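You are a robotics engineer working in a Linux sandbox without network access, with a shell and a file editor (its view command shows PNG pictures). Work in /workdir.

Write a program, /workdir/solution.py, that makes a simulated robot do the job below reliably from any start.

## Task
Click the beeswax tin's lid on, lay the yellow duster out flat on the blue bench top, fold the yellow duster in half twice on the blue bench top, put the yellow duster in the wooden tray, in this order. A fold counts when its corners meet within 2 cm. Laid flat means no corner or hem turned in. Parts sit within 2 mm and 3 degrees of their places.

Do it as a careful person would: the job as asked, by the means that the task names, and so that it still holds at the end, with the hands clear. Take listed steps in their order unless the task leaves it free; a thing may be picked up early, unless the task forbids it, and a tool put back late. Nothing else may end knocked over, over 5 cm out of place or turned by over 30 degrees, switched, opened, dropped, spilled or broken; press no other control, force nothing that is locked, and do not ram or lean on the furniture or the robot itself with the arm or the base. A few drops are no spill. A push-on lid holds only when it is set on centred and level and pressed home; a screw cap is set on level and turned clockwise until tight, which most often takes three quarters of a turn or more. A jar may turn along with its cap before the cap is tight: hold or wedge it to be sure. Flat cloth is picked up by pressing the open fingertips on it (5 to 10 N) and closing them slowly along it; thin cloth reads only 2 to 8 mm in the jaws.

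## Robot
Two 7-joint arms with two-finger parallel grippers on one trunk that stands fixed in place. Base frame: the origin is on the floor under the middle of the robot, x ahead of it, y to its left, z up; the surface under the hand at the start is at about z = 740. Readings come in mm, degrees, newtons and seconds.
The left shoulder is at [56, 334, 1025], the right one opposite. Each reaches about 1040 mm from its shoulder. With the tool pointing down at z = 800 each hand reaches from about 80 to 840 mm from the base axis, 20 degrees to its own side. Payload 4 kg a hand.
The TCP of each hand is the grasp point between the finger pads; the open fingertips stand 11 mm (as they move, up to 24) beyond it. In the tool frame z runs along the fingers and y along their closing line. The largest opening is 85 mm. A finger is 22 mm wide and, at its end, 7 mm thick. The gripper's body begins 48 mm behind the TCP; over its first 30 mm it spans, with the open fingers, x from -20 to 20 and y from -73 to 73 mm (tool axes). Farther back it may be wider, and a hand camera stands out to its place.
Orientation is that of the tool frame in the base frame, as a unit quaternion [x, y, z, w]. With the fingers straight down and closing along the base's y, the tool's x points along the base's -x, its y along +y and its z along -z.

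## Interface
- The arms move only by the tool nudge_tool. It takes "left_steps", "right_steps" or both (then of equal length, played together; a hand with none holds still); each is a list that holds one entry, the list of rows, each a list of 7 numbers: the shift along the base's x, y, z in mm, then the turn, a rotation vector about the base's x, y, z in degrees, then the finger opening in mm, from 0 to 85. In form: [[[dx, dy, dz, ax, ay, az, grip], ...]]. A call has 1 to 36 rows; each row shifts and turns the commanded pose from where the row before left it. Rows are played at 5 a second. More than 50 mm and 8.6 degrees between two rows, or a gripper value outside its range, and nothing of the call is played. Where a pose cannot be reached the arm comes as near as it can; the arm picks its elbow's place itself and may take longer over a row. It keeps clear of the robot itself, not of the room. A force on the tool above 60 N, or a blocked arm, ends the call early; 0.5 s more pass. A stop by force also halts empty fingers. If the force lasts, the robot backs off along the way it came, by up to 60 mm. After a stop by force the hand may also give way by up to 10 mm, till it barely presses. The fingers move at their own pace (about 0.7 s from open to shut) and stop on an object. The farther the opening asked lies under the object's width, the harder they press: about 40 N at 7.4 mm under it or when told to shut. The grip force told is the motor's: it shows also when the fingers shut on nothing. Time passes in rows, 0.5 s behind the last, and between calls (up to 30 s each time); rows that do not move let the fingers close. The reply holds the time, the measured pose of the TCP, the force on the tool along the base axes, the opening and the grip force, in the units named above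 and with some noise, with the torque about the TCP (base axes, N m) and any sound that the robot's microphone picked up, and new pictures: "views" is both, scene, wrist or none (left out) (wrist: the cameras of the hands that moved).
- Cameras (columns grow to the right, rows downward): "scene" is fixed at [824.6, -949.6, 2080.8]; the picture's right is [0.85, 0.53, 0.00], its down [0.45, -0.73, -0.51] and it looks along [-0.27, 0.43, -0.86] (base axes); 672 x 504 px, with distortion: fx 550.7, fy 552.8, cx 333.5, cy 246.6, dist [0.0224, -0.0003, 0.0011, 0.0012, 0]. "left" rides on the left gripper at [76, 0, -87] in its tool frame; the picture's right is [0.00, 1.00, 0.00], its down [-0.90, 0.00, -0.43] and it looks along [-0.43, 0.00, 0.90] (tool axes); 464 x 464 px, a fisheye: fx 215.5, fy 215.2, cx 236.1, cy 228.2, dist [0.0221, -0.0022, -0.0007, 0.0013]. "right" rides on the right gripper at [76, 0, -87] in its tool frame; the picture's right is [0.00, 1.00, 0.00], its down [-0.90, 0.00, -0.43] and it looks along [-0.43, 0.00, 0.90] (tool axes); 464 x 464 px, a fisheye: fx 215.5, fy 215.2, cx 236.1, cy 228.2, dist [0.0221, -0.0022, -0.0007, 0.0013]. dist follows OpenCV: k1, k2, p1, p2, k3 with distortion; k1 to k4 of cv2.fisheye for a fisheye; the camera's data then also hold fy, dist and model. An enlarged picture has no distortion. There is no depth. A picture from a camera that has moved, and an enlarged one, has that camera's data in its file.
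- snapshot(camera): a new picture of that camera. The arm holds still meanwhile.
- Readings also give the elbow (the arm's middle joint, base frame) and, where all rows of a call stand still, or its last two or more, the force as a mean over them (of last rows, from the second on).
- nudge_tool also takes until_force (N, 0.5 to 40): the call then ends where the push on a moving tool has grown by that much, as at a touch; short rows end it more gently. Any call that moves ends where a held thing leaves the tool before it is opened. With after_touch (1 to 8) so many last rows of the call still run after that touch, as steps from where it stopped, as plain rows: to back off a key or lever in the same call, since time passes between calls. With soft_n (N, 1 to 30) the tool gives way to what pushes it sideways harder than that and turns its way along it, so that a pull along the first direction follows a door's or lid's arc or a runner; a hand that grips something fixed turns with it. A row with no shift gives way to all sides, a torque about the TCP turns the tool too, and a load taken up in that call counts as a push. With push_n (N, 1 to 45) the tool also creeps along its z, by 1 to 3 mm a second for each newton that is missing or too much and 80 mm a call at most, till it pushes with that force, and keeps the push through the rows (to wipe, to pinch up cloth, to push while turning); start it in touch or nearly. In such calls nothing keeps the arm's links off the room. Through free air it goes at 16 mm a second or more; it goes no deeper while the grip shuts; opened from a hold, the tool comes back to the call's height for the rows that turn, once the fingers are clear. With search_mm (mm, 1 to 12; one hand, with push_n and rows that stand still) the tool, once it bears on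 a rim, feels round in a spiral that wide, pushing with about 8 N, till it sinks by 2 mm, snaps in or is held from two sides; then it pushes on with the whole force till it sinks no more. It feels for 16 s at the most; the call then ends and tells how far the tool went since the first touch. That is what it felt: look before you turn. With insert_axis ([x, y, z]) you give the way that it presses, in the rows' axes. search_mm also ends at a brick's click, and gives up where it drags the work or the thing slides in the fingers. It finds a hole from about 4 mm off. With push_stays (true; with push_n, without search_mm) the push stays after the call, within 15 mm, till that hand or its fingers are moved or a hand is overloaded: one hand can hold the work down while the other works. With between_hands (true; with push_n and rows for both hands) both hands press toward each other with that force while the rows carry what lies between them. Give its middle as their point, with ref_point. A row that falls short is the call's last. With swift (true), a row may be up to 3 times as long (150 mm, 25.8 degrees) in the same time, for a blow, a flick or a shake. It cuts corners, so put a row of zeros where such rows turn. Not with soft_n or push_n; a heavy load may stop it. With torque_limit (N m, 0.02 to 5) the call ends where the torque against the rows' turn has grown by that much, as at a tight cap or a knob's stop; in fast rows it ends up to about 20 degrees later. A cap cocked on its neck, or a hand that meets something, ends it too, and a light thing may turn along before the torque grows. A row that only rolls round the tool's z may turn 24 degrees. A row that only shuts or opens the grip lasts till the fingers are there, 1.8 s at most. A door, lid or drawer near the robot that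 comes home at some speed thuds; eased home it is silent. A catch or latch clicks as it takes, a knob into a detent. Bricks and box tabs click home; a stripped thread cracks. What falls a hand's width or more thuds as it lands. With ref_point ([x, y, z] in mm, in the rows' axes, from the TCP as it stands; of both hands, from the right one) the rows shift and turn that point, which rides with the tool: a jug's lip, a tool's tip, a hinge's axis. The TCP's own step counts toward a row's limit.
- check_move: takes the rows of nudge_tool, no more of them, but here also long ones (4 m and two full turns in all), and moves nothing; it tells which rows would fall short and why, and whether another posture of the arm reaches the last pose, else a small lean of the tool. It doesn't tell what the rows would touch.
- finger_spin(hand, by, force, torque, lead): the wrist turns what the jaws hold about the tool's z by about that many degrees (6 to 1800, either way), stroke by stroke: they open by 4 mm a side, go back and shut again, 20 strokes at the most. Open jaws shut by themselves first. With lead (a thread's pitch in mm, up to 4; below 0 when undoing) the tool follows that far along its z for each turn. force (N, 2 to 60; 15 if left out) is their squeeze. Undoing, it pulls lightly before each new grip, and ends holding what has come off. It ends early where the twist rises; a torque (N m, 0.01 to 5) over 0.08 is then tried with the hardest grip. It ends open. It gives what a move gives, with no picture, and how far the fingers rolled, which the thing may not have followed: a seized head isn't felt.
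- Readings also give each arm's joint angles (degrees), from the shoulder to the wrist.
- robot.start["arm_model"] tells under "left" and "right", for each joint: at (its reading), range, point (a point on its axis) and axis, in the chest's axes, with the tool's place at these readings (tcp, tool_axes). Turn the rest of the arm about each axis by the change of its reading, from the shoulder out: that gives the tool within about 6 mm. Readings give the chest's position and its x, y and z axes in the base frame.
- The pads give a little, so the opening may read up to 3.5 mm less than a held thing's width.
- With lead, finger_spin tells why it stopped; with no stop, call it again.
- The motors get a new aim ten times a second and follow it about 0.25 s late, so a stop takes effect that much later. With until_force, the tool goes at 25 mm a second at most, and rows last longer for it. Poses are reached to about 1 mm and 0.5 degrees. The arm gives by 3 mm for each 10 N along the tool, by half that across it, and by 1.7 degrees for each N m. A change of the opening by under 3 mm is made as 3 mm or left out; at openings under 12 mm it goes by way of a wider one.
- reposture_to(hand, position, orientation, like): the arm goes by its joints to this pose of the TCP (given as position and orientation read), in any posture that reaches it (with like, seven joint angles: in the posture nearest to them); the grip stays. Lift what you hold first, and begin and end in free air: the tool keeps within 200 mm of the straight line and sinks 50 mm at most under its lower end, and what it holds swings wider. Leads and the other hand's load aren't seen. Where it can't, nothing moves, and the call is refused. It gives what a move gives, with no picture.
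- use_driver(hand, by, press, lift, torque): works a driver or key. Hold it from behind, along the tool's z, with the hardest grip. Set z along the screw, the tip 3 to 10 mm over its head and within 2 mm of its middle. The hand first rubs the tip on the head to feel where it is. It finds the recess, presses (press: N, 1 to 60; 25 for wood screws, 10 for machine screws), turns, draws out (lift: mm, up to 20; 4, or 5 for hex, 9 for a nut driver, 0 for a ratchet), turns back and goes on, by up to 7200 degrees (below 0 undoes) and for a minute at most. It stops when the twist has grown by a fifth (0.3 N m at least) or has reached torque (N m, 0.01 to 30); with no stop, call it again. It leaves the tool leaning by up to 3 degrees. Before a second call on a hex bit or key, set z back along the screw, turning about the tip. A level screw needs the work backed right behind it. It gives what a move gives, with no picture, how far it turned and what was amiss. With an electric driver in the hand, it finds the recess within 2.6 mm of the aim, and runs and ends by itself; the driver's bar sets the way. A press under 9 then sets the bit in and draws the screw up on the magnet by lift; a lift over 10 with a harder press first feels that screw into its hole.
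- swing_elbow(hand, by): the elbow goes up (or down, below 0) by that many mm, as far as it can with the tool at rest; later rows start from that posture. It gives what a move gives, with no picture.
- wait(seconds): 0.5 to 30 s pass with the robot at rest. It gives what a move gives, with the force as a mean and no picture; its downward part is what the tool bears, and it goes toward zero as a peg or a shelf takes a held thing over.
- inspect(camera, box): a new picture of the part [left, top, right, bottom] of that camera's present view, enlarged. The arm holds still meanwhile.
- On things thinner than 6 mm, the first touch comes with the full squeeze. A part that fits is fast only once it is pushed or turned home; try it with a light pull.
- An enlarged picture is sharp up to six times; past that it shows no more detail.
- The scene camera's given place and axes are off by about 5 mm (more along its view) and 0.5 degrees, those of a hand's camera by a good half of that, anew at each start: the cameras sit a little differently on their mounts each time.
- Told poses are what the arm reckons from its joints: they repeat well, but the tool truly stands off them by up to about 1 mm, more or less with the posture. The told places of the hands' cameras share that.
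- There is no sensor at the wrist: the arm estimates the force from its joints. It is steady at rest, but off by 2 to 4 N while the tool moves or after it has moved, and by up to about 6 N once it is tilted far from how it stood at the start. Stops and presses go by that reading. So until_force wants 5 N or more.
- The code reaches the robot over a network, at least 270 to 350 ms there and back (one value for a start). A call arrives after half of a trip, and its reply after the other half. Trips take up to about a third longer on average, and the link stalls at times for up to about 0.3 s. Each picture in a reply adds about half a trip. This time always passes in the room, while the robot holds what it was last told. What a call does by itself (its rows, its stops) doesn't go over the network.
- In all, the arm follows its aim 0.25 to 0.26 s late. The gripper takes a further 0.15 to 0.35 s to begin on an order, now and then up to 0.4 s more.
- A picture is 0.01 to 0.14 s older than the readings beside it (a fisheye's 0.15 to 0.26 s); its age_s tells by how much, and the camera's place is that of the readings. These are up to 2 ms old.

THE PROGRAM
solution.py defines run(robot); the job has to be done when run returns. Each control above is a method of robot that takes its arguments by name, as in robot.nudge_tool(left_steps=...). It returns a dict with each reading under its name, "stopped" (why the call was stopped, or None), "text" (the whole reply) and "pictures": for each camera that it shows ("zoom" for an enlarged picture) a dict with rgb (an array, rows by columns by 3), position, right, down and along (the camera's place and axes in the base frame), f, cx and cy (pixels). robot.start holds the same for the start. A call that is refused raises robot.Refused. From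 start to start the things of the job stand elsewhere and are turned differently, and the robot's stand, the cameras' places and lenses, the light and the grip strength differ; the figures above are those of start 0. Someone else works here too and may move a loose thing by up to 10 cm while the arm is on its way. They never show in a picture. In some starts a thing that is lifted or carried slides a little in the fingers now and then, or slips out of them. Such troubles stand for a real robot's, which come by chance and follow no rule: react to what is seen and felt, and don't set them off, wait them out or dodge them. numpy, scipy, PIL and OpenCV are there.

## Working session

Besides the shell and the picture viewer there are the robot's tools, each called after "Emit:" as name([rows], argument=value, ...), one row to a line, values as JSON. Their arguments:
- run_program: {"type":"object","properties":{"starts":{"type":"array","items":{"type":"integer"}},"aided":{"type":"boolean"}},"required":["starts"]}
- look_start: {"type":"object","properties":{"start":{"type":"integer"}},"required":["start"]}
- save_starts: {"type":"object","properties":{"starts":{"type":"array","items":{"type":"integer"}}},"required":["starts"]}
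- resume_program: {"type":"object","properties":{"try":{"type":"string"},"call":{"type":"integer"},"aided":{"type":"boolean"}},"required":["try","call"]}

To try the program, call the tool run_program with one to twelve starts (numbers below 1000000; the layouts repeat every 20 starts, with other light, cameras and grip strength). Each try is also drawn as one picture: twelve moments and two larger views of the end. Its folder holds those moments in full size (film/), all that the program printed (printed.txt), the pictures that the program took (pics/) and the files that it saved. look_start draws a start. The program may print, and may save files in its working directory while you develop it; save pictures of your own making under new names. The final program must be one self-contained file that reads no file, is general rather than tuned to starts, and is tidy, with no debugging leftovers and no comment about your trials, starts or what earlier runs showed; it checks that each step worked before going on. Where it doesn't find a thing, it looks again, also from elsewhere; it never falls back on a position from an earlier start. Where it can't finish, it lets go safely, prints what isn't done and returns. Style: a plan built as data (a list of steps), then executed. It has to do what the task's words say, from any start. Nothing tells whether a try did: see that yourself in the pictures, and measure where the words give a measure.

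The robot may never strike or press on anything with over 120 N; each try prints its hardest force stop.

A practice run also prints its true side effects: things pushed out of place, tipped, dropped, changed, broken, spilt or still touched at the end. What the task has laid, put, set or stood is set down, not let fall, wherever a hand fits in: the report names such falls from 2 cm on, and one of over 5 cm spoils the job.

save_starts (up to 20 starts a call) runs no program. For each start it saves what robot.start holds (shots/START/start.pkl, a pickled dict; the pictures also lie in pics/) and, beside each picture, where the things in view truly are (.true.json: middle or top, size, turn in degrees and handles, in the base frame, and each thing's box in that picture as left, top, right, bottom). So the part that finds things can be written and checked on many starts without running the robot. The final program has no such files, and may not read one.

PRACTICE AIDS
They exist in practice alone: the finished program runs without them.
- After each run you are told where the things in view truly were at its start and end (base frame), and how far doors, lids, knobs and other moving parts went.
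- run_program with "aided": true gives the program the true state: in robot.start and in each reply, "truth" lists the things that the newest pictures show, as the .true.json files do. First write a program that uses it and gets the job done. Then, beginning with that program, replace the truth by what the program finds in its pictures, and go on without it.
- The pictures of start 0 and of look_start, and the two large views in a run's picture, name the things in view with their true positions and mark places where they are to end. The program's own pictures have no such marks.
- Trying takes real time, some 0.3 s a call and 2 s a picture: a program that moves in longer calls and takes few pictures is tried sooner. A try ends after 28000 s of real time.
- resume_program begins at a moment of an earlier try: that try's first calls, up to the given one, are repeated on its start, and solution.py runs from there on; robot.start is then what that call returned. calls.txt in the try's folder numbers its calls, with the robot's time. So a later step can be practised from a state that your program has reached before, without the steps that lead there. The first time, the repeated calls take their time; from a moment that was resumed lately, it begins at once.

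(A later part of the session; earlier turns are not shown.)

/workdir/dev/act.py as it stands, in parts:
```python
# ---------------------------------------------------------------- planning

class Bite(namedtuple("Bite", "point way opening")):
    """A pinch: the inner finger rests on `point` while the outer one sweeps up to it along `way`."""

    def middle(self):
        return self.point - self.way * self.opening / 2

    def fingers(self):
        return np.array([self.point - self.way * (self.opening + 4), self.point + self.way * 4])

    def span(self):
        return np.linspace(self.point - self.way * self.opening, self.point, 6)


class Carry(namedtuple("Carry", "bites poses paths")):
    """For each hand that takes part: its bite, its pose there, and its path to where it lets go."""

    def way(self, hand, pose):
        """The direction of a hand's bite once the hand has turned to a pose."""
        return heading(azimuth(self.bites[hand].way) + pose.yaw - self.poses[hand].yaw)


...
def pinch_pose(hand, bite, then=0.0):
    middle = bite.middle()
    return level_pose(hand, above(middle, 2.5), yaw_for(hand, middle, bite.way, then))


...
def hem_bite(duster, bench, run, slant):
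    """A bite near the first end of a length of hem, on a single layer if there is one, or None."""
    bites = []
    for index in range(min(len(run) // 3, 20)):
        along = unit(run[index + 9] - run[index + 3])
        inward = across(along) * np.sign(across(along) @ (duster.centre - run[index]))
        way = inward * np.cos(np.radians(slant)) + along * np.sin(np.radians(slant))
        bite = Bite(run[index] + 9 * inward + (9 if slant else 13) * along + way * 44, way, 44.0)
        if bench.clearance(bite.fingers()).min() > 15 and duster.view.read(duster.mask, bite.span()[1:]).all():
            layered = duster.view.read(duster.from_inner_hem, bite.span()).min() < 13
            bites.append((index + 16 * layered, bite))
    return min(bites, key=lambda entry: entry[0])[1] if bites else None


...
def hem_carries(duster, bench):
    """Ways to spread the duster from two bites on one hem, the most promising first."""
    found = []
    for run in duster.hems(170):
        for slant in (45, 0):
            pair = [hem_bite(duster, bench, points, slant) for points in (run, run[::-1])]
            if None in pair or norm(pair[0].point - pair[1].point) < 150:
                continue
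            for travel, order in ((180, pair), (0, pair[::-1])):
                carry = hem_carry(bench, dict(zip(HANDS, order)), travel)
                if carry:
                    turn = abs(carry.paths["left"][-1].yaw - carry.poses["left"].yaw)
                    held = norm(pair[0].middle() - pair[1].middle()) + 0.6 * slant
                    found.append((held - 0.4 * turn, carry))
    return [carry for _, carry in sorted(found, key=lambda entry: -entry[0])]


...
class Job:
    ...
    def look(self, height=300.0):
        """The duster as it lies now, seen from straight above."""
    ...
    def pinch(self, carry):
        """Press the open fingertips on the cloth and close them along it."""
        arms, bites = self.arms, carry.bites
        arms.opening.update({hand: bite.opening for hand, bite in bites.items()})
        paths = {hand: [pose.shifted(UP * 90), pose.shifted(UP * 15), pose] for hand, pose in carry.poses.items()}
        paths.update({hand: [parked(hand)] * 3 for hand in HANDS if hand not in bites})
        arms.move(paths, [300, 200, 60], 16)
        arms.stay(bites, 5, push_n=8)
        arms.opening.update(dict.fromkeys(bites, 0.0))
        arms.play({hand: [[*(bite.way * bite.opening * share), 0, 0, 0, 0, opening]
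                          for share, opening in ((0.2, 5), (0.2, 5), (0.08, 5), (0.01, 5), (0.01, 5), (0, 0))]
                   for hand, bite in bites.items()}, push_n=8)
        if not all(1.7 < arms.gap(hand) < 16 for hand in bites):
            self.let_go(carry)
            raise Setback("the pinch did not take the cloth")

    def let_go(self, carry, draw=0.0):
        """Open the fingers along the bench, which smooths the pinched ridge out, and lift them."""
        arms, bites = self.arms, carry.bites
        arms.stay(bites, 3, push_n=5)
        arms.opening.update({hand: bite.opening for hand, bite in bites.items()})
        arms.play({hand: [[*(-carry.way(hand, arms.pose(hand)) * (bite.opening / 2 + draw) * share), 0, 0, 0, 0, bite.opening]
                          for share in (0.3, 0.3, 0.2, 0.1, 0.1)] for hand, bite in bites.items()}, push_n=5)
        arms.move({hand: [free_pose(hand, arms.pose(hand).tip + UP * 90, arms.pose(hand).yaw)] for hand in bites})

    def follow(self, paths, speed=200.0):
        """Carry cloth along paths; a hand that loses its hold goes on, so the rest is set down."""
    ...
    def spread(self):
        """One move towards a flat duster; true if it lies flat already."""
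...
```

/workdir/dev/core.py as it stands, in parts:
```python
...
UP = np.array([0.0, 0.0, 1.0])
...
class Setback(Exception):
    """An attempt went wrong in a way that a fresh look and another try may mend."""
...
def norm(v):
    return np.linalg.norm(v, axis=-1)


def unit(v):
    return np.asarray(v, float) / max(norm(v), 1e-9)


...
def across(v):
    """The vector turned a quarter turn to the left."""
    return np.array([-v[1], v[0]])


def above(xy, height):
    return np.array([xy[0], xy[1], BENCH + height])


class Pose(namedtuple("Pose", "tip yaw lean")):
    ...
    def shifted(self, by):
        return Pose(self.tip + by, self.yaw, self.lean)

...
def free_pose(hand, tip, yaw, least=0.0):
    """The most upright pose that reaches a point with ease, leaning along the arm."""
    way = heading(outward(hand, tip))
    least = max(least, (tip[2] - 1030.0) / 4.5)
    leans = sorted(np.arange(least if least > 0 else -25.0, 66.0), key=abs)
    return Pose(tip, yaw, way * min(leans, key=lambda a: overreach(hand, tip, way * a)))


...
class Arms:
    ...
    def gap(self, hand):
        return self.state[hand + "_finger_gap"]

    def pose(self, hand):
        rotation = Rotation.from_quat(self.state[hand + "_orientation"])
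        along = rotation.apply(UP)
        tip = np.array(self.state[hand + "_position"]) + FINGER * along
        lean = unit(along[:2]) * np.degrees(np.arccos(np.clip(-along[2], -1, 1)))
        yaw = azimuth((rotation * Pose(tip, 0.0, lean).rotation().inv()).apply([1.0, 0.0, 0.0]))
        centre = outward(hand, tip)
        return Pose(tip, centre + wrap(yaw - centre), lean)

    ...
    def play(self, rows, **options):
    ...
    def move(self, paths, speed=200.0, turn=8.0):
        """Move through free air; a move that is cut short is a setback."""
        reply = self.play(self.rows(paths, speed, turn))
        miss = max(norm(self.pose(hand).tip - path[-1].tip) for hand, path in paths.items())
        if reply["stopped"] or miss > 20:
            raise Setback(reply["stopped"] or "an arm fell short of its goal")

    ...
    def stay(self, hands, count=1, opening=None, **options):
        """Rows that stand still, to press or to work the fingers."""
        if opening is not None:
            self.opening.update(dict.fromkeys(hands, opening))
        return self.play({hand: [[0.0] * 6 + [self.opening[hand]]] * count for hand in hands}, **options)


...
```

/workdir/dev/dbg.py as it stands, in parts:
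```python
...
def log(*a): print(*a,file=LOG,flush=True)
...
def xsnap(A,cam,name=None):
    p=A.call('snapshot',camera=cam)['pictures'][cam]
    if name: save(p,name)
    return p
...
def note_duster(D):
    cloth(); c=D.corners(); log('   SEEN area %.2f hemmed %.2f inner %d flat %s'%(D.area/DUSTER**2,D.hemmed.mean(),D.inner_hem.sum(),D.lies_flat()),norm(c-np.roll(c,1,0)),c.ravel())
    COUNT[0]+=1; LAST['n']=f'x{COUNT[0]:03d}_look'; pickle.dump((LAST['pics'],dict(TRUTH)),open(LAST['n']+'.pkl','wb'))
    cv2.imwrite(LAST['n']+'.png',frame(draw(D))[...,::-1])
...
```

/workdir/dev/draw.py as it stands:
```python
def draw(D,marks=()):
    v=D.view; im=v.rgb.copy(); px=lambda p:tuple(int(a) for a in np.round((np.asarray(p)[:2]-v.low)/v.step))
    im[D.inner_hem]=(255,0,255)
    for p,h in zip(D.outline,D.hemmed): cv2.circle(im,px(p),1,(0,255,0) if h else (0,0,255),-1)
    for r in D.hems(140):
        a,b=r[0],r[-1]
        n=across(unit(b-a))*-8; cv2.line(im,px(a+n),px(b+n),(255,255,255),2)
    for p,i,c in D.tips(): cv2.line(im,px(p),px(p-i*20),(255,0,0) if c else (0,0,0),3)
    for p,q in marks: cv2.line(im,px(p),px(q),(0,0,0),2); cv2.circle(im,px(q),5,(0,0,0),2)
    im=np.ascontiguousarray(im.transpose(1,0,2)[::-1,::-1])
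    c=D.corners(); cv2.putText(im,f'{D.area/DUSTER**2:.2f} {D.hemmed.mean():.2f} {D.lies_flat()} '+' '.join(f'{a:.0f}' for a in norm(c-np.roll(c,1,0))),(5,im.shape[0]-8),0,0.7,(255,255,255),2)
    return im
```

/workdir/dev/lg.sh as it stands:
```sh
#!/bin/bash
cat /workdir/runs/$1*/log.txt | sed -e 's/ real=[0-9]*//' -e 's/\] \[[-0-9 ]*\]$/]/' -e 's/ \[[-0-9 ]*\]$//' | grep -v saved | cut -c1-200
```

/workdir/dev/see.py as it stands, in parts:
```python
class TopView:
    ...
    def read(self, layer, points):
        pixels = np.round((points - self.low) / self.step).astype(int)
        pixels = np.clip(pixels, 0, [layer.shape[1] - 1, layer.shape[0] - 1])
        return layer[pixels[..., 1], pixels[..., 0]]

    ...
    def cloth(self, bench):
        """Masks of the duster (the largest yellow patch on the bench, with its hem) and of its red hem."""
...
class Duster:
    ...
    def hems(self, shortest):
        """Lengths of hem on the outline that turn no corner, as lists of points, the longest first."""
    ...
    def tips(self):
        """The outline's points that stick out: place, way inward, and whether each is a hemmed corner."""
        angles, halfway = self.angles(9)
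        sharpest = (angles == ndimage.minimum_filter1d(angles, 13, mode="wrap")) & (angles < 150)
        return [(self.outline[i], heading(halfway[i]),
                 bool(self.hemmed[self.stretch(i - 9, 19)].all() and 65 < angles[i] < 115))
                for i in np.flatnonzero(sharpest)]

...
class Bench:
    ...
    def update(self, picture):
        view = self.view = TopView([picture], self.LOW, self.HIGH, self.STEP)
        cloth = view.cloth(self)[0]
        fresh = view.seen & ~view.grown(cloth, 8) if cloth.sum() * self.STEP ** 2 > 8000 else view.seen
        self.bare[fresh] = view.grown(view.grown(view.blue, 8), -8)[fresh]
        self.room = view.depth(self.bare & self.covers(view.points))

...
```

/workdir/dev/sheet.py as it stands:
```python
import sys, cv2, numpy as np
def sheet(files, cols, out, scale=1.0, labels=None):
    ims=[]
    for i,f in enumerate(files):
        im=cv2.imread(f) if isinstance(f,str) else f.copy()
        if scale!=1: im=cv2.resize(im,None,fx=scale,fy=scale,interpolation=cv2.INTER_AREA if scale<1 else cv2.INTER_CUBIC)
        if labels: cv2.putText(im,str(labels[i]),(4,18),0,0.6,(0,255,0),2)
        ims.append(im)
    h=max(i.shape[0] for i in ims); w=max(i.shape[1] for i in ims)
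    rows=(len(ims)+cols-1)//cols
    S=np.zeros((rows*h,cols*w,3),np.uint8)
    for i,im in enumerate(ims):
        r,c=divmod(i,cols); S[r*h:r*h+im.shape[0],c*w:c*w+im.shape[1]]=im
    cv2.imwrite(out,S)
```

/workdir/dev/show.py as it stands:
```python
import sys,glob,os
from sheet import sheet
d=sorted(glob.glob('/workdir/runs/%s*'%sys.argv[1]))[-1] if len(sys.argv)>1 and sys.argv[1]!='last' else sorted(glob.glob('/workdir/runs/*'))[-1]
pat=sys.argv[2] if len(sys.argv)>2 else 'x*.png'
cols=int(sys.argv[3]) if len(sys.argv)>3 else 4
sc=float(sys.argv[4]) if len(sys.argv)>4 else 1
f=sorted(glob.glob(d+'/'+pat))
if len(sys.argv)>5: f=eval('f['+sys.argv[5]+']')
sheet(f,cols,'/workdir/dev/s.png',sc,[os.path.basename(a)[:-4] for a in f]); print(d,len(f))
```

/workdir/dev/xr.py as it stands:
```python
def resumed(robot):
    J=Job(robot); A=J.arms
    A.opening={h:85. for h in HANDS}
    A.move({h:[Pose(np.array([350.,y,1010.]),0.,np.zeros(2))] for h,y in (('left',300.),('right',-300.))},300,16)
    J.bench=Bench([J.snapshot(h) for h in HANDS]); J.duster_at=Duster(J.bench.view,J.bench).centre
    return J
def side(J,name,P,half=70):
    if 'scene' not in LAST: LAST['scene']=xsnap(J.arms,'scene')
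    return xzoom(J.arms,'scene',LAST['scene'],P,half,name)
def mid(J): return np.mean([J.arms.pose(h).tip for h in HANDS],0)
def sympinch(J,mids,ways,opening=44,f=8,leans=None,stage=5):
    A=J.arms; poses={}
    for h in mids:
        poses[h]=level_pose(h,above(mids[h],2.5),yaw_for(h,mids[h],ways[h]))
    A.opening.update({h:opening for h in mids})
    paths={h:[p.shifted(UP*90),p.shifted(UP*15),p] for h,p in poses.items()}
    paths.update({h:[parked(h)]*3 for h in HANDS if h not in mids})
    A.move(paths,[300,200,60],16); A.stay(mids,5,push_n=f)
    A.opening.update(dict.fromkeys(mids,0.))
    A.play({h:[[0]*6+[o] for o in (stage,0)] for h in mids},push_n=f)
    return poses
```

View /workdir/dev/s.png

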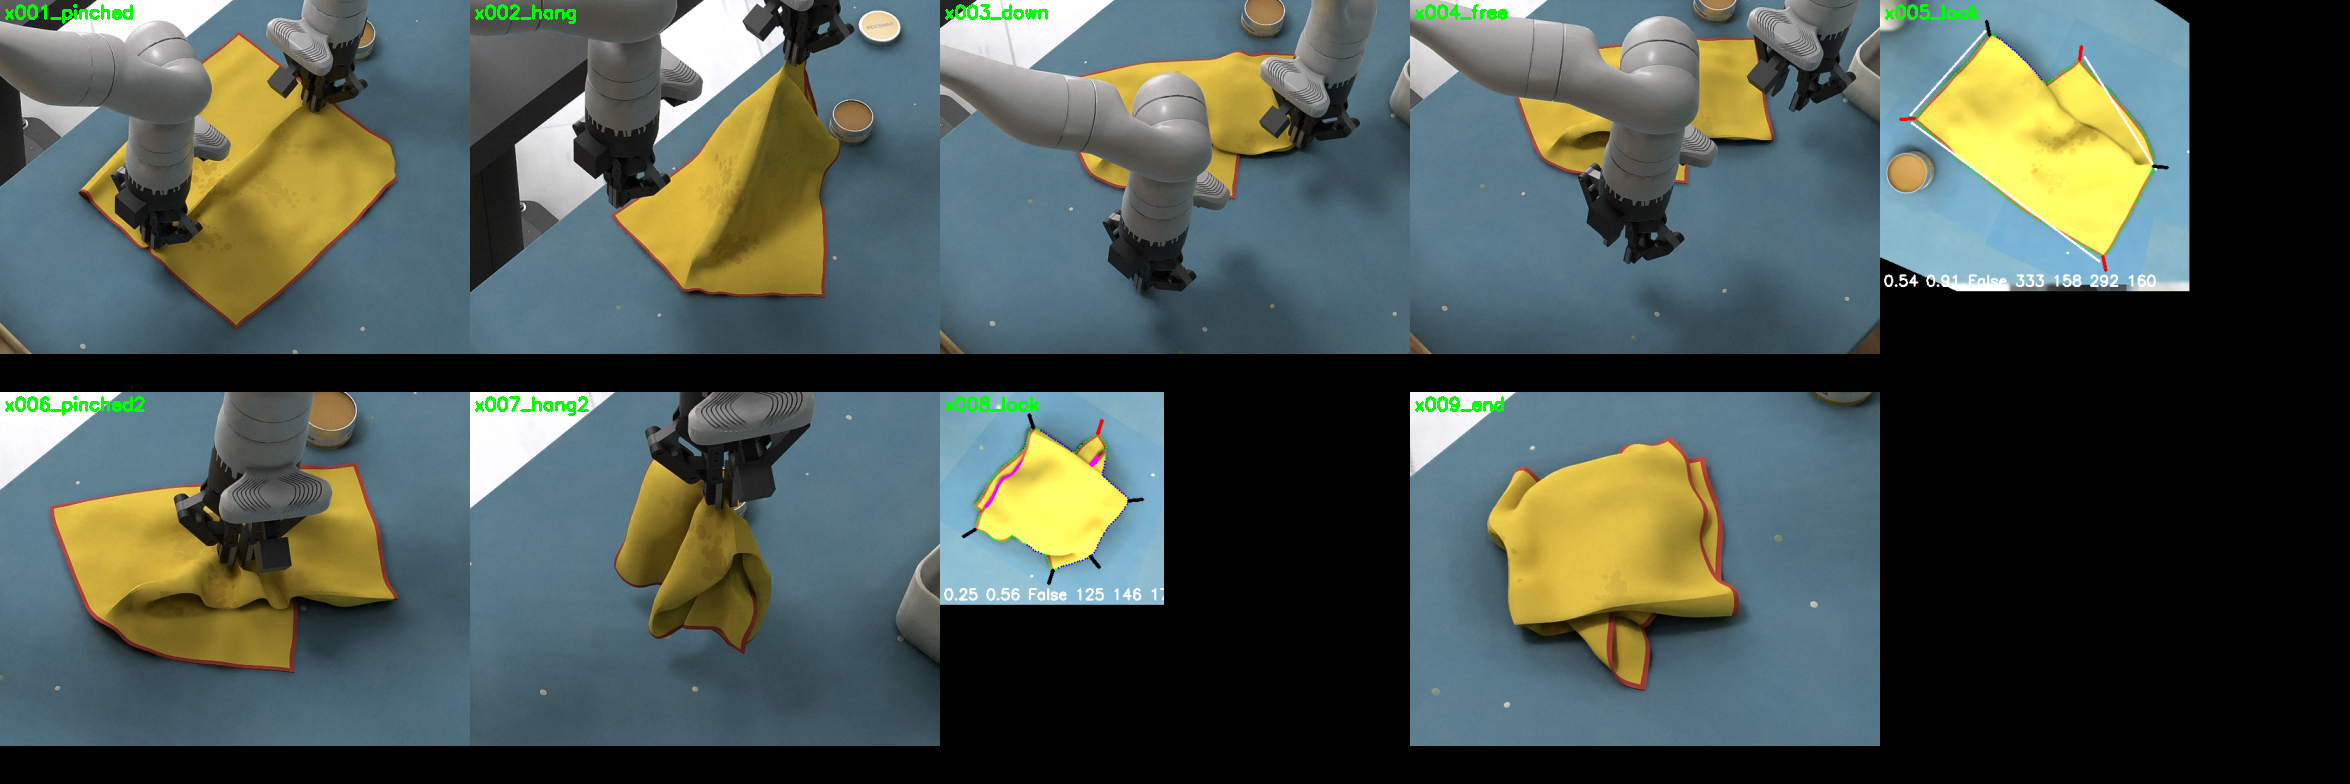

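```bash
cd /workdir/dev; for s in 0 1 2 3 4 5 6 7; do echo S$s; ./lg.sh 012_start$s | grep -E '^\[(pinch|follow)' | python3 -c "
import sys,re
out=[];t0=0
for l in sys.stdin:
    m=re.findall(r'([lr]):\[[-\d.]+, [-\d.]+, ([\d.]+)\] F\[[-\d.]+, [-\d.]+, ([-\d.]+)\] g([-\d.]+)/([-\d.]+)',l); t=float(re.search(r't=([\d.]+)',l)[1])
    if t-t0>12: print(' | '.join(out)); out=[]
    out.append('%.1f '%(t-t0)+' '.join(f'{h}F{f}g{g}/{n}' for h,z,f,g,n in m if float(z)<900)); t0=t
print(' | '.join(out))
" | sed -e 's/^[^|]*| //' ; done; sed -n 1,200p /workdir/runs/014_start7/calls.txt | tail -32 | head -8
```

```text
S0

1.9 rF7.7g44.4/1.4 | 1.9 rF7.7g2.4/39.9 | 8.1 rF1.1g2.4/39.8 | 1.1 rF4.3g2.4/39.3
1.8 lF9.3g44.8/1.4 | 1.9 lF8.3g2.4/25.2 | 8.2 lF-0.3g2.4/39.3 | 1.0 lF5.8g2.4/39.9
1.8 rF8.5g45.2/0.7 | 2.4 rF12.2g2.4/39.5 | 8.1 rF7.6g2.4/39.8
1.9 lF8.0g44.0/1.2 rF8.8g44.8/1.5 | 2.3 lF8.9g2.8/5.2 rF7.6g2.8/4.0 | 2.0 lF1.4g3.6/0.3 rF0.7g3.2/0.8 | 1.4 lF3.0g2.4/39.6 rF2.2g2.0/39.9 | 7.1 lF5.1g2.4/39.7 rF9.4g1.5/40.2
S1

1.9 rF9.1g44.2/2.2 | 1.9 rF11.3g3.5/12.4 | 8.0 rF8.1g3.8/14.4
1.8 lF7.5g44.8/1.3 rF7.5g44.5/1.6 | 2.6 lF8.4g10.2/38.5 rF8.9g4.5/42.7 | 7.3 lF9.3g3.2/7.2 rF12.1g3.8/43.4
1.9 lF6.9g44.5/1.4 rF8.3g44.2/1.0 | 2.4 lF8.6g6.4/16.1 rF9.9g2.6/23.2 | 7.9 lF11.9g2.6/43.1 rF6.8g1.9/42.9
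1.8 lF7.3g44.8/1.7 rF8.1g44.2/0.8 | 2.7 lF8.0g2.6/33.2 rF8.4g2.6/42.7 | 7.5 lF9.2g2.6/40.9 rF2.9g2.6/43.0
S2

1.8 rF8.9g44.1/1.8 | 1.8 rF9.9g2.9/27.9 | 7.9 rF7.2g2.9/27.9
2.5 lF7.0g44.1/0.0 rF9.6g45.2/1.3 | 2.6 lF9.1g10.4/25.3 rF7.9g2.9/7.2 | 1.5 lF10.8g10.4/25.1 rF7.9g3.5/0.1 | 1.6 lF10.1g10.4/25.3 rF9.2g2.3/27.9 | 7.0 lF11.5g4.1/6.8 rF4.9g2.3/27.5
1.9 rF8.5g44.4/0.6 | 2.4 rF9.8g2.0/27.9 | 7.8 rF8.0g2.0/27.8
1.8 rF7.1g44.7/0.7 | 2.6 rF10.6g6.7/24.3 | 8.1 rF2.2g2.3/12.2 | 1.0 rF7.6g2.3/11.8
S3

1.9 rF8.1g44.4/0.1 | 2.4 rF11.3g10.8/25.3 | 7.8 rF6.3g3.7/6.2
1.9 rF7.3g43.9/0.7 | 2.4 rF9.9g2.3/26.1 | 8.5 rF5.2g2.3/26.2
1.9 lF8.1g44.9/1.2 rF8.4g44.4/0.4 | 1.9 lF8.6g3.2/9.4 rF8.5g4.4/8.3 | 2.5 lF-0.3g3.7/1.0 rF2.7g14.0/0.1 | 5.9 lF0.2g2.3/26.1 rF2.3g4.4/6.7 | 7.7 lF6.9g2.3/25.4 rF7.0g3.9/6.3
1.9 lF8.7g44.9/2.0 rF7.7g43.9/0.3 | 2.8 lF9.4g3.9/5.9 rF7.9g3.2/4.4 | 1.9 lF3.8g3.9/1.1 rF1.9g3.9/0.1 | 1.5 lF2.6g3.2/25.8 rF3.4g2.3/25.4 | 7.2 lF7.5g3.2/25.6 rF6.2g2.3/25.8
S4

1.8 rF7.1g44.0/1.7 | 1.8 rF7.8g2.8/36.8 | 7.8 rF5.1g2.8/37.1
1.8 lF8.3g44.0/0.9 rF7.7g44.8/1.9 | 2.0 lF9.1g3.6/12.2 rF12.6g3.1/12.3 | 6.8 lF5.1g3.6/12.6 rF3.5g2.8/10.9
1.8 lF6.7g44.5/1.3 rF7.8g44.5/1.2 | 2.5 lF8.9g7.6/20.3 rF9.3g2.5/23.6 | 8.0 lF11.7g2.5/36.9 rF6.8g2.5/34.9
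1.9 lF7.0g44.5/0.9 rF8.4g44.8/1.4 | 2.3 lF9.9g2.8/11.8 rF10.5g4.5/7.6 | 1.9 lF3.3g3.1/0.7 rF-0.1g3.9/0.3 | 1.4 lF3.6g2.0/37.4 rF1.4g2.0/36.6 | 7.4 lF11.7g2.5/36.6 rF9.6g2.0/37.7
S5

2.1 rF7.9g44.9/1.7 | 2.5 rF11.5g3.7/2.2 | 2.6 rF-0.2g4.1/1.3 | 1.7 rF0.9g2.7/34.8 | 8.0 rF9.0g2.7/34.9
2.0 lF8.0g44.9/1.4 rF8.2g44.5/1.3 | 3.0 lF9.8g1.7/29.5 rF8.9g2.7/12.5
1.9 lF7.8g44.9/1.3 rF8.2g44.9/0.8 | 2.8 lF9.8g2.0/21.4 rF9.1g3.1/6.5 | 2.0 lF9.8g2.0/20.6 rF1.6g4.1/0.1 | 1.6 lF9.9g2.0/21.5 rF0.4g2.4/35.2 | 7.2 lF10.2g2.0/21.0 rF5.8g2.4/34.5
2.0 lF8.4g44.9/1.2 rF7.7g44.5/1.1 | 1.9 lF10.8g8.8/2.6 rF8.0g2.4/28.6 | 2.0 lF-0.7g2.4/29.5 rF7.9g2.0/35.7 | 1.7 lF1.2g2.4/34.5 rF7.8g2.0/34.8 | 7.3 lF9.4g2.4/35.0 rF7.1g2.0/34.7
S6

1.8 rF7.6g44.3/1.9 | 2.5 rF8.8g2.9/40.8 | 7.8 rF4.1g2.9/40.8
1.9 lF8.3g44.6/1.9 rF7.8g44.6/0.8 | 1.9 lF9.9g6.1/2.4 rF8.0g2.5/17.2 | 1.8 lF1.9g3.6/0.1 rF8.8g2.5/17.4 | 1.7 lF1.3g0.0/33.0 rF8.8g2.5/18.0
1.9 lF6.9g44.6/1.7 rF8.6g44.6/2.0 | 2.5 lF9.2g1.1/39.9 rF7.6g6.5/1.9 | 2.1 lF9.5g1.1/39.7 rF-1.9g2.5/34.4 | 1.2 lF9.5g1.1/39.2 rF0.0g2.5/31.1
1.9 lF8.1g43.9/1.2 rF6.6g44.3/1.1 | 2.4 lF7.8g2.2/40.8 rF10.2g5.8/1.9 | 3.7 lF8.1g2.2/40.8 rF1.3g4.0/0.1 | 1.4 lF8.1g2.2/41.0 rF1.8g2.5/40.7 | 7.3 lF9.5g2.2/40.9 rF5.2g2.5/40.7
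S7

1.9 rF8.5g44.4/1.5 | 1.8 rF10.3g3.3/15.7 | 8.1 rF-1.5g3.3/20.8 | 1.1 rF5.3g3.3/20.8
1.9 lF8.0g44.4/0.8 | 2.3 lF7.2g2.7/10.2 | 2.0 lF0.2g3.9/0.4 | 1.4 lF1.6g2.7/20.7 | 8.1 lF0.5g2.7/20.6 | 1.5 lF9.1g2.4/21.0 | 11.5 lF0.7g44.4/0.1 rF-1.5g44.1/0.1 | 1.9 lF8.0g44.7/0.8 rF8.2g44.7/1.0 | 1.8 lF10.9g4.8/7.3 rF8.4g2.7/9.2 | 2.2 lF0.6g2.4/8.3 rF0.8g3.6/0.0 | 5.8 lF0.5g2.4/9.1 rF-1.2g2.4/20.7 | 7.7 lF9.6g2.7/9.1 rF11.2g2.4/21.2
1.8 lF8.5g45.3/1.4 rF7.8g44.7/0.8 | 1.9 lF8.3g2.7/7.6 rF9.3g2.1/2.4 | 2.0 lF2.1g3.6/0.8 rF1.5g3.6/0.1 | 1.5 lF2.5g2.4/20.6 rF1.3g0.0/17.4
64 145.7 s nudge_tool
65 146.0 s snapshot
66 146.6 s inspect
67 148.3 s nudge_tool
68 150.5 s nudge_tool
69 150.9 s inspect
70 154.3 s nudge_tool
71 154.7 s inspect
```

```bash
cd /workdir/dev
python3 - <<'E'
s=open('act.py').read()
a=s.index('class Bite'); b=s.index('class Carry')
s=s[:a]+'''class Bite(namedtuple("Bite", "point way opening lead", defaults=[44.0, 0.5])):
    """A pinch whose jaws shut along `way` and meet at `point`. With a lead of 0 both fingers sweep alike;
    with 0.5 the hand goes along, so that the inner finger rests and only the outer one sweeps."""

    def middle(self):
        return self.point - self.way * self.opening * self.lead

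    def span(self, beyond=0.0):
        return self.middle() + np.outer(np.linspace(-1, 1, 6), self.way * (self.opening / 2 + beyond))


'''+s[b:]
s=s.replace('bite.fingers()','bite.span(4)')
a=s.index('        arms.stay(bites, 5, push_n=8)'); b=s.index('    def let_go')
s=s[:a]+'''        arms.stay(bites, 5, push_n=PRESS)
        arms.opening.update(dict.fromkeys(bites, 0.0))
        arms.play({hand: [[*(bite.way * bite.opening * bite.lead * share), 0.1 * sway, 0, 0, 0, 0]
                          for share, sway in ((0.4, 1), (0.4, -1), (0.16, 1), (0.02, -1), (0.02, 1), (0, -1))]
                   for hand, bite in bites.items()}, push_n=PRESS)
        if min(arms.squeeze(hand) for hand in bites) < 12:
            arms.stay(bites, 4, push_n=2)
        weak = [hand for hand in bites if arms.squeeze(hand) < 5]
        if weak:
            arms.stay(weak, 1, 4.0, push_n=3)
            arms.stay(weak, 1, 0.0, push_n=3)
        if not all(1.7 < arms.gap(hand) < 16 for hand in bites):
            self.let_go(carry)
            raise Setback("the pinch did not take the cloth")

'''+s[b:]
s=s.replace("(bite.opening / 2 + draw)","(bite.opening * bite.lead + draw)")
s=s.replace("norm(pair[0].point - pair[1].point) < 150","norm(pair[0].point - pair[1].point) < 195")
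s=s.replace("""    found = []
    for run in duster.hems(170):
""","""    found = []
    corners = [point for point, _, is_corner in duster.tips() if is_corner]
    for run in duster.hems(210):
        cornered = sum(any(norm(end - corner) < 20 for corner in corners) for end in run[[0, -1]])
""").replace("found.append((held - 0.4 * turn, carry))","found.append((held + 40 * cornered - 0.4 * turn, carry))")
s=s.replace("# ---------------------------------------------------------------- planning","PRESS = 6\n# ---------------------------------------------------------------- planning")
open('act.py','w').write(s)
s=open('core.py').read()
s=s.replace('''    def pose(self, hand):''','''    def squeeze(self, hand):
        return self.state[hand + "_grip_force"]

    def pose(self, hand):''')
open('core.py','w').write(s)
E
cat >> xr.py <<'E'
def xfold(J,bites,tag,hi=200):
    A=J.arms; P={h:pinch_pose(h,b) for h,b in bites.items()}; c=Carry(bites,P,None); J.pinch(c)
    m=np.mean([b.point for b in bites.values()],0); w=next(iter(bites.values())).way
    for h in bites: xsnap(A,h,tag+'wrist')
    cloth()
    def at(*a): return {h:[free_pose(h,above(b.point+w*d+unit(m-b.point)*1.5,z),P[h].yaw) for d,z in a] for h,b in bites.items()}
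    def here(): return np.mean([A.pose(h).tip for h in bites],0)
    J.follow(at((0,100),(-20,hi-20),(-70,hi)))
    side(J,tag+'hang',here()-UP*80,55); cloth()
    J.follow(at((-70,175),(0,135),(85,40),(110,7)),150); cloth()
    A.stay(bites,1,24)
    A.move({h:[A.pose(h).shifted(np.r_[w*25,4.]),A.pose(h).shifted(np.r_[w*30,90.])] for h in bites},[80,200])
    J.duster_at=m+w*30
    D=J.look(); note_duster(D); side(J,tag+'end',above(D.centre,0),55); return D
def folds(J):
    C=corners()[:,:2]; ms=[(C[k]+C[k-1])/2 for k in range(4)]; l=int(np.argmax([m[1] for m in ms])); r=(l+2)%4
    w=across(unit(ms[r]-ms[l])); w=w*np.sign(560-ms[l][0])*np.sign(w[0])
    D=xfold(J,{'left':Bite(ms[l]+unit(ms[r]-ms[l])*15,w,44.,0.),'right':Bite(ms[r]+unit(ms[l]-ms[r])*15,w,44.,0.)},'f1')
    C=corners()[:,:2]; L=(C[l]+C[l-1])/2; R=(C[r]+C[r-1])/2; log('   MISMATCH1',C[l]-C[l-1],C[r]-C[r-1])
    u=unit(L-R); n=across(u)*np.sign(across(u)@(D.centre-L)); m=(L+R)/2+n*72
    D=xfold(J,{'right':Bite(m,-u,44.,0.)},'f2')
    C=corners(); log('   MISMATCH2',max(norm(a-b) for a in C for b in C)); return D
E
cat > e11.py <<'E'
def run(robot):
    J=resumed(robot); A=J.arms
    for i in range(4):
        try:
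            if J.spread(): print('flat after',i); break
        except Setback as e: log('SETBACK',e); print(i,e)
    else: note_duster(J.look())
    folds(J)
E
./mk.sh core.py see.py act.py draw.py dbg.py xr.py e11.py
```

```text
(no output)
```

Emit:
resume_program(try="runs/012_start7", call=58, aided=true)

```text
start 7: the program ran to its end; ended at 328 s after 113 calls; force stops 0; side effects: none; picture: runs/015_start7/film.png
truly, at the start (base frame, mm): beeswax tin middle [493.0, 283.0, 754.0], turned -9.0 degrees; beeswax lid middle [410.0, 443.0, 745.0], turned 58.0 degrees; yellow duster middle [425.0, -65.0, 759.0], its own corners [[462.0, -10.0, 741.0], [544.0, -85.0, 741.0], [397.0, -27.0, 789.0], [397.0, 20.0, 741.0]], 22% lying open; blue bench top top [628.0, -10.0, 740.0], turned -90.0 degrees; duster tray top [491.0, -460.0, 745.0], turned -91.0 degrees; pink t-shirt middle [798.0, 425.0, 776.0], its own corners (two of the hem, then the upper outer ends) [[728.0, 423.0, 746.0], [789.0, 424.0, 746.0], [828.0, 329.0, 745.0], [741.0, 506.0, 749.0]], the middle of its top edge [883.0, 427.0, 747.0], 19% lying open; wash basket middle [793.0, 420.0, 777.0], turned -90.0 degrees
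truly, at the end (base frame, mm): beeswax tin middle [493.0, 283.0, 754.0], turned -9.0 degrees; beeswax lid middle [410.0, 443.0, 745.0], turned 58.0 degrees; yellow duster middle [553.0, -26.0, 751.0], its own corners [[587.0, -85.0, 741.0], [498.0, 23.0, 753.0], [467.0, 7.0, 751.0], [580.0, 93.0, 753.0]], 31% lying open; blue bench top top [628.0, -10.0, 740.0], turned -90.0 degrees; duster tray top [491.0, -460.0, 745.0], turned -91.0 degrees
1 the pinch did not take the cloth
```

```bash
cd /workdir/dev; ./lg.sh 015 | grep -vE '^\[(look|let_go|resumed)' | cut -c1-150; python3 show.py 015 'x*.png' 5 0.7
```

```text
   cloth [[682, -134, 741], [419, -138, 741], [351, 187, 741], [656, 163, 741]] 763.0 0.94
   SEEN area 0.96 hemmed 0.82 inner 0 flat False [336.5 287.2 317.6 315.8] [ 398.2 -146.1  685.1 -132.3  673.2  185.1  357.4  187.9]
   check: every row is in reach
   CARRY left bite [650.9 127.1] az -122 yaw -32 lean [ 0. -0.] -> [690.   85.9 744. ] yaw -32; right bite [651.9 -86.3] az 126 yaw 36 lean [0. 0.] ->
[pinch] t=143.7 #11 l:[662.3, 148.1, 765.0] F[0.6, -1.8, 0.8] g44.1/0.1 r:[664.1, -104.1, 766.9] F[-0.6, -0.1, -1.1] g44.4/0.0
[pinch] t=145.5 #12 l:[663.3, 147.4, 763.6] F[0.5, -1.2, 6.3] g44.4/1.4 r:[664.9, -103.7, 762.8] F[-2.8, -0.7, 6.6] g44.7/1.1
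[pinch] t=147.6 #13 l:[653.3, 128.5, 766.1] F[0.8, -0.2, 5.7] g3.6/5.4 r:[653.1, -85.3, 765.1] F[0.1, -1.1, 7.1] g4.5/3.4
[pinch] t=149.2 #14 l:[652.6, 128.8, 766.7] F[1.5, -1.5, 2.5] g3.6/4.6 r:[652.7, -85.3, 765.2] F[0.6, -0.7, 2.0] g3.9/4.1
[pinch] t=151.0 #15 l:[652.1, 128.5, 766.6] F[2.0, -1.1, 2.7] g3.9/1.4 r:[652.7, -85.2, 765.1] F[0.1, -0.7, 2.1] g4.8/0.5
[pinch] t=152.5 #16 l:[652.3, 129.0, 766.6] F[0.7, -2.2, 2.6] g2.4/20.7 r:[652.5, -84.8, 765.0] F[0.1, -0.7, 3.5] g2.4/21.0
[follow] t=160.6 #17 l:[690.5, 85.9, 767.0] F[3.0, -2.1, 1.8] g2.4/20.4 r:[689.5, -106.5, 765.1] F[-1.3, -1.5, 0.8] g2.4/20.6
   cloth [[727, -160, 742], [398, -160, 741], [405, 172, 741], [689, 108, 748]] 764.0 0.97
   SEEN area 1.00 hemmed 0.96 inner 0 flat False [330.8 328.7 260.6 340.6] [ 403.3 -158.4  732.  -158.9  744.3  101.4  411.1  172.4]
   check: every row is in reach
   CARRY left bite [449.2 128.5] az -45 yaw 45 lean [0. 0.] -> [410.  103.4 744. ] yaw 46; right bite [ 445. -120.] az 43 yaw -47 lean [ 0. -0.] -> [ 
[pinch] t=176.7 #28 l:[433.5, 144.1, 765.5] F[2.0, -0.2, -0.2] g44.1/0.0 r:[428.7, -134.3, 765.6] F[-0.9, -0.2, 0.2] g44.1/0.0
[pinch] t=178.5 #29 l:[433.5, 144.3, 763.4] F[0.6, -1.7, 6.6] g44.4/1.2 r:[429.3, -134.1, 762.9] F[-1.3, 0.0, 6.7] g44.4/0.7
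[pinch] t=181.2 #30 l:[449.2, 128.9, 765.6] F[-0.8, -0.7, 6.5] g2.4/2.6 r:[445.8, -119.2, 765.3] F[-2.0, -1.1, 7.0] g2.7/8.7
[pinch] t=182.9 #31 l:[449.0, 129.1, 766.0] F[-0.1, -2.0, 0.7] g2.4/2.7 r:[445.5, -119.6, 765.4] F[-1.3, 0.3, 2.7] g2.4/21.1
[pinch] t=184.4 #32 l:[449.2, 128.9, 765.9] F[-0.4, -2.5, 2.1] g4.5/0.1 r:[445.5, -119.6, 765.4] F[-1.3, 0.3, 2.5] g2.4/21.5
[pinch] t=185.9 #33 l:[448.8, 129.2, 765.7] F[-1.0, -2.4, 3.0] g1.5/21.0 r:[445.5, -119.6, 765.4] F[-1.2, 0.3, 2.5] g2.4/20.6
SETBACK the pinch did not take the cloth
   cloth [[727, -161, 742], [400, -159, 741], [405, 172, 741], [688, 108, 748]] 765.0 0.96
   SEEN area 1.02 hemmed 0.96 inner 0 flat False [334.1 327.9 261.6 342.8] [ 404.1 -161.8  732.  -160.8  740.9  100.6  405.6  172.2]
   check: every row is in reach
   CARRY left bite [444.1 130.5] az -47 yaw 43 lean [0. 0.] -> [410.  104.4 744. ] yaw 43; right bite [ 442.4 -120. ] az 47 yaw -43 lean [ 0. -0.] -> 
[pinch] t=200.3 #44 l:[428.6, 146.7, 765.6] F[-0.8, -1.4, 0.0] g44.4/0.1 r:[428.1, -136.9, 764.9] F[-0.9, -0.6, -0.4] g43.5/0.1
[pinch] t=202.2 #45 l:[428.8, 146.6, 763.3] F[-1.8, -0.7, 5.5] g44.4/0.7 r:[428.8, -136.5, 763.1] F[-2.2, -2.3, 6.9] g44.1/1.0
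[pinch] t=204.7 #46 l:[444.1, 130.3, 765.5] F[0.1, -2.1, 5.4] g3.3/5.4 r:[444.1, -120.2, 765.4] F[-2.3, -1.4, 5.1] g2.7/6.5
[pinch] t=206.4 #47 l:[444.3, 130.2, 765.6] F[0.7, -2.8, 2.0] g2.7/4.2 r:[443.8, -120.6, 765.5] F[-2.0, -0.1, 1.8] g2.7/6.0
[pinch] t=207.9 #48 l:[444.1, 129.6, 765.7] F[0.6, -2.4, 3.9] g3.9/0.4 r:[443.8, -120.7, 765.5] F[-2.0, -0.1, 1.9] g2.7/6.1
[pinch] t=209.4 #49 l:[443.6, 130.0, 765.7] F[0.3, -1.1, 2.9] g2.1/21.1 r:[443.8, -120.6, 765.5] F[-2.0, -0.1, 1.9] g2.7/6.4
[follow] t=216.9 #50 l:[410.0, 103.5, 766.5] F[-1.3, 0.4, 3.6] g2.1/20.2 r:[409.4, -124.5, 765.4] F[-1.4, -0.8, 2.6] g2.7/5.7
   cloth [[625, -165, 741], [355, -178, 741], [364, 140, 752], [670, 126, 741]] 766.0 0.97
   SEEN area 0.99 hemmed 0.92 inner 0 flat False [321.4 297.5 324.1 308. ] [ 360.4 -177.9  657.9 -175.6  671.9  148.2  363.9  143.5]
   check: every row is in reach
   CARRY left bite [399.   99.1] az -56 yaw 34 lean [0. 0.] -> [410.   96.8 744. ] yaw 35; right bite [ 398.7 -136.1] az 47 yaw -43 lean [ 0. -0.] -> 
[pinch] t=231.9 #61 l:[387.0, 117.2, 765.2] F[0.7, -2.1, 0.2] g44.4/0.1 r:[384.1, -151.9, 766.1] F[-1.2, 0.1, 0.2] g44.4/0.1
[pinch] t=233.8 #62 l:[387.4, 116.6, 763.4] F[0.3, -2.2, 5.7] g44.7/0.7 r:[384.5, -151.9, 763.1] F[-1.7, -0.3, 5.7] g44.7/1.0
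[pinch] t=236.3 #63 l:[399.6, 99.3, 765.7] F[0.3, 1.9, 6.5] g3.6/2.6 r:[399.2, -136.0, 765.3] F[-1.9, -1.2, 7.2] g2.4/20.6
[pinch] t=238.0 #64 l:[399.1, 98.9, 765.8] F[1.6, 0.9, 2.4] g3.3/2.1 r:[399.0, -135.8, 765.5] F[-0.9, -0.5, 1.8] g2.4/20.7
[pinch] t=239.6 #65 l:[399.5, 99.0, 765.8] F[-0.1, -1.0, 2.4] g4.5/0.3 r:[399.0, -135.8, 765.5] F[-0.7, -0.5, 2.0] g2.4/21.3
[pinch] t=241.4 #66 l:[399.5, 99.1, 765.7] F[0.1, -1.0, 1.6] g2.4/21.1 r:[399.0, -135.8, 765.5] F[-0.7, -0.5, 2.1] g2.4/21.1
[follow] t=249.2 #67 l:[409.4, 96.1, 766.0] F[0.1, -1.0, 1.3] g2.4/20.4 r:[409.8, -116.4, 766.4] F[-1.4, -0.3, -0.2] g2.4/20.7
   cloth [[626, -162, 741], [356, -171, 741], [358, 156, 747], [664, 131, 741]] 763.0 0.95
   SEEN area 0.98 hemmed 0.92 inner 0 flat False [329.2 297.8 320.  309.6] [ 362.1 -170.9  659.9 -167.3  671.6  152.5  362.   158.4]
[pinch] t=264.7 #77 l:[510.2, 128.3, 765.9] F[-0.1, -1.0, 1.3] g44.1/0.1 r:[491.7, -152.0, 765.5] F[0.0, -0.6, 0.0] g44.4/0.0
[pinch] t=266.6 #78 l:[510.6, 128.5, 763.5] F[-1.3, 0.5, 5.8] g44.4/0.9 r:[492.4, -152.4, 763.0] F[-1.8, -1.8, 6.1] g44.4/0.2
[pinch] t=273.4 #79 l:[510.2, 127.5, 765.5] F[-1.2, -2.8, 5.7] g3.9/4.0 r:[491.8, -150.8, 765.3] F[-1.8, 0.6, 6.2] g2.7/4.9
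[pinch] t=275.1 #80 l:[509.9, 127.7, 765.6] F[-0.1, -1.9, 2.2] g3.3/3.1 r:[491.8, -150.9, 765.3] F[-1.2, 0.8, 2.5] g2.7/5.0
[pinch] t=276.6 #81 l:[510.6, 127.8, 765.6] F[-0.2, -2.5, 2.5] g4.8/0.2 r:[491.7, -150.9, 765.3] F[-1.2, 0.7, 2.5] g2.7/4.7
[pinch] t=278.1 #82 l:[510.2, 127.9, 765.6] F[0.1, -2.0, 2.8] g2.4/20.9 r:[491.8, -150.9, 765.3] F[-1.2, 0.8, 2.5] g2.7/5.0
   cloth [[611, -161, 741], [378, -172, 741], [379, 158, 747], [653, 134, 741]] 765.0 0.85
[follow] t=281.8 #85 l:[439.9, 131.3, 961.4] F[-0.6, -2.5, 0.3] g2.4/21.3 r:[422.3, -146.7, 961.8] F[-1.3, 0.0, -1.8] g2.7/4.6
   cloth [[422, -156, 756], [429, -174, 826], [430, 153, 804], [442, 149, 791]] 954.0 0.1
[follow] t=286.7 #88 l:[619.5, 120.1, 770.6] F[-0.7, -2.3, -0.2] g2.4/20.8 r:[602.1, -156.7, 770.5] F[-1.3, -0.1, -1.2] g2.7/4.6
   cloth [[421, -154, 741], [486, -176, 741], [488, 151, 749], [482, 148, 752]] 763.0 0.55
[xfold] t=288.4 #89 l:[619.5, 120.1, 770.5] F[-0.6, -2.3, -0.2] g24.3/0.0 r:[602.3, -156.8, 770.3] F[-1.0, 0.2, -0.8] g24.0/0.2
[xfold] t=290.9 #90 l:[649.0, 119.5, 859.6] F[0.5, -1.3, 0.4] g24.3/0.0 r:[632.3, -158.7, 860.6] F[-2.1, -0.1, -1.9] g24.0/0.0
   cloth [[421, -154, 741], [486, -176, 741], [488, 151, 749], [482, 148, 752]] 757.0 0.57
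   SEEN area 0.58 hemmed 0.68 inner 1564 flat False [310.2 197.8 341.9 175.8] [ 426.8 -153.2  622.4 -182.9  643.7  158.4  467.9  154.2]
   MISMATCH1 [-6. -3.] [ 65. -22.]
[pinch] t=300.9 #98 l:[398.2, 480.7, 1053.4] F[0.6, -2.1, 0.2] g24.3/0.1 r:[541.6, -15.4, 766.0] F[-0.6, -0.5, 0.0] g44.1/0.1
[pinch] t=302.7 #99 l:[398.0, 480.5, 1053.4] F[0.5, -2.2, 0.1] g24.3/0.0 r:[542.0, -15.0, 763.5] F[-2.0, -1.5, 6.1] g44.4/0.3
[pinch] t=309.6 #100 l:[398.1, 480.5, 1053.4] F[0.4, -2.3, 0.0] g24.3/0.1 r:[542.6, -13.8, 765.4] F[0.0, -0.1, 6.4] g3.6/3.6
[pinch] t=311.2 #101 l:[398.1, 480.5, 1053.4] F[0.4, -2.2, 0.0] g24.3/0.1 r:[541.9, -14.1, 766.0] F[0.5, 0.5, 2.0] g3.3/2.4
[pinch] t=312.8 #102 l:[398.1, 480.5, 1053.4] F[0.5, -2.2, -0.1] g24.3/0.0 r:[541.8, -14.3, 766.0] F[0.3, -0.4, 2.1] g3.9/0.1
[pinch] t=314.3 #103 l:[398.1, 480.5, 1053.4] F[0.4, -2.2, 0.0] g24.3/0.1 r:[541.9, -14.0, 765.9] F[0.0, -0.4, 3.3] g2.4/20.9
   cloth [[423, -151, 741], [485, -161, 742], [480, 128, 747], [484, 144, 752]] 770.0 0.52
[follow] t=317.4 #105 l:[398.2, 480.4, 1053.5] F[1.0, -2.6, 0.0] g24.3/0.1 r:[547.1, 52.8, 960.6] F[-0.6, 0.0, -1.2] g2.4/20.6
   cloth [[586, -83, 741], [497, 38, 787], [481, 61, 797], [560, 115, 753]] 953.0 0.22
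[follow] t=321.0 #107 l:[398.2, 480.5, 1053.4] F[1.1, -2.6, 0.2] g24.3/0.1 r:[530.2, -123.8, 770.6] F[0.0, 0.8, -0.9] g2.4/21.0
   cloth [[587, -85, 741], [499, 24, 753], [469, 18, 756], [579, 96, 752]] 793.0 0.3
[xfold] t=322.4 #108 l:[398.2, 480.5, 1053.4] F[1.1, -2.6, 0.1] g24.3/0.0 r:[530.3, -123.6, 770.9] F[0.0, 0.5, -1.5] g24.3/0.0
[xfold] t=324.4 #109 l:[398.2, 480.5, 1053.3] F[2.1, -2.4, 0.3] g24.3/0.1 r:[527.6, -153.8, 861.1] F[-1.7, 0.6, -1.9] g24.3/0.1
   cloth [[587, -85, 741], [498, 23, 753], [467, 7, 751], [580, 93, 753]] 793.0 0.31
   SEEN area 0.32 hemmed 0.76 inner 804 flat False [187.5  99.7 234.9 148.2] [ 475.1 -142.2  573.9 -128.8  604.9  104.1  468.9   45.2]
   MISMATCH2 178.54131174604942
/workdir/runs/015_start7 14
```

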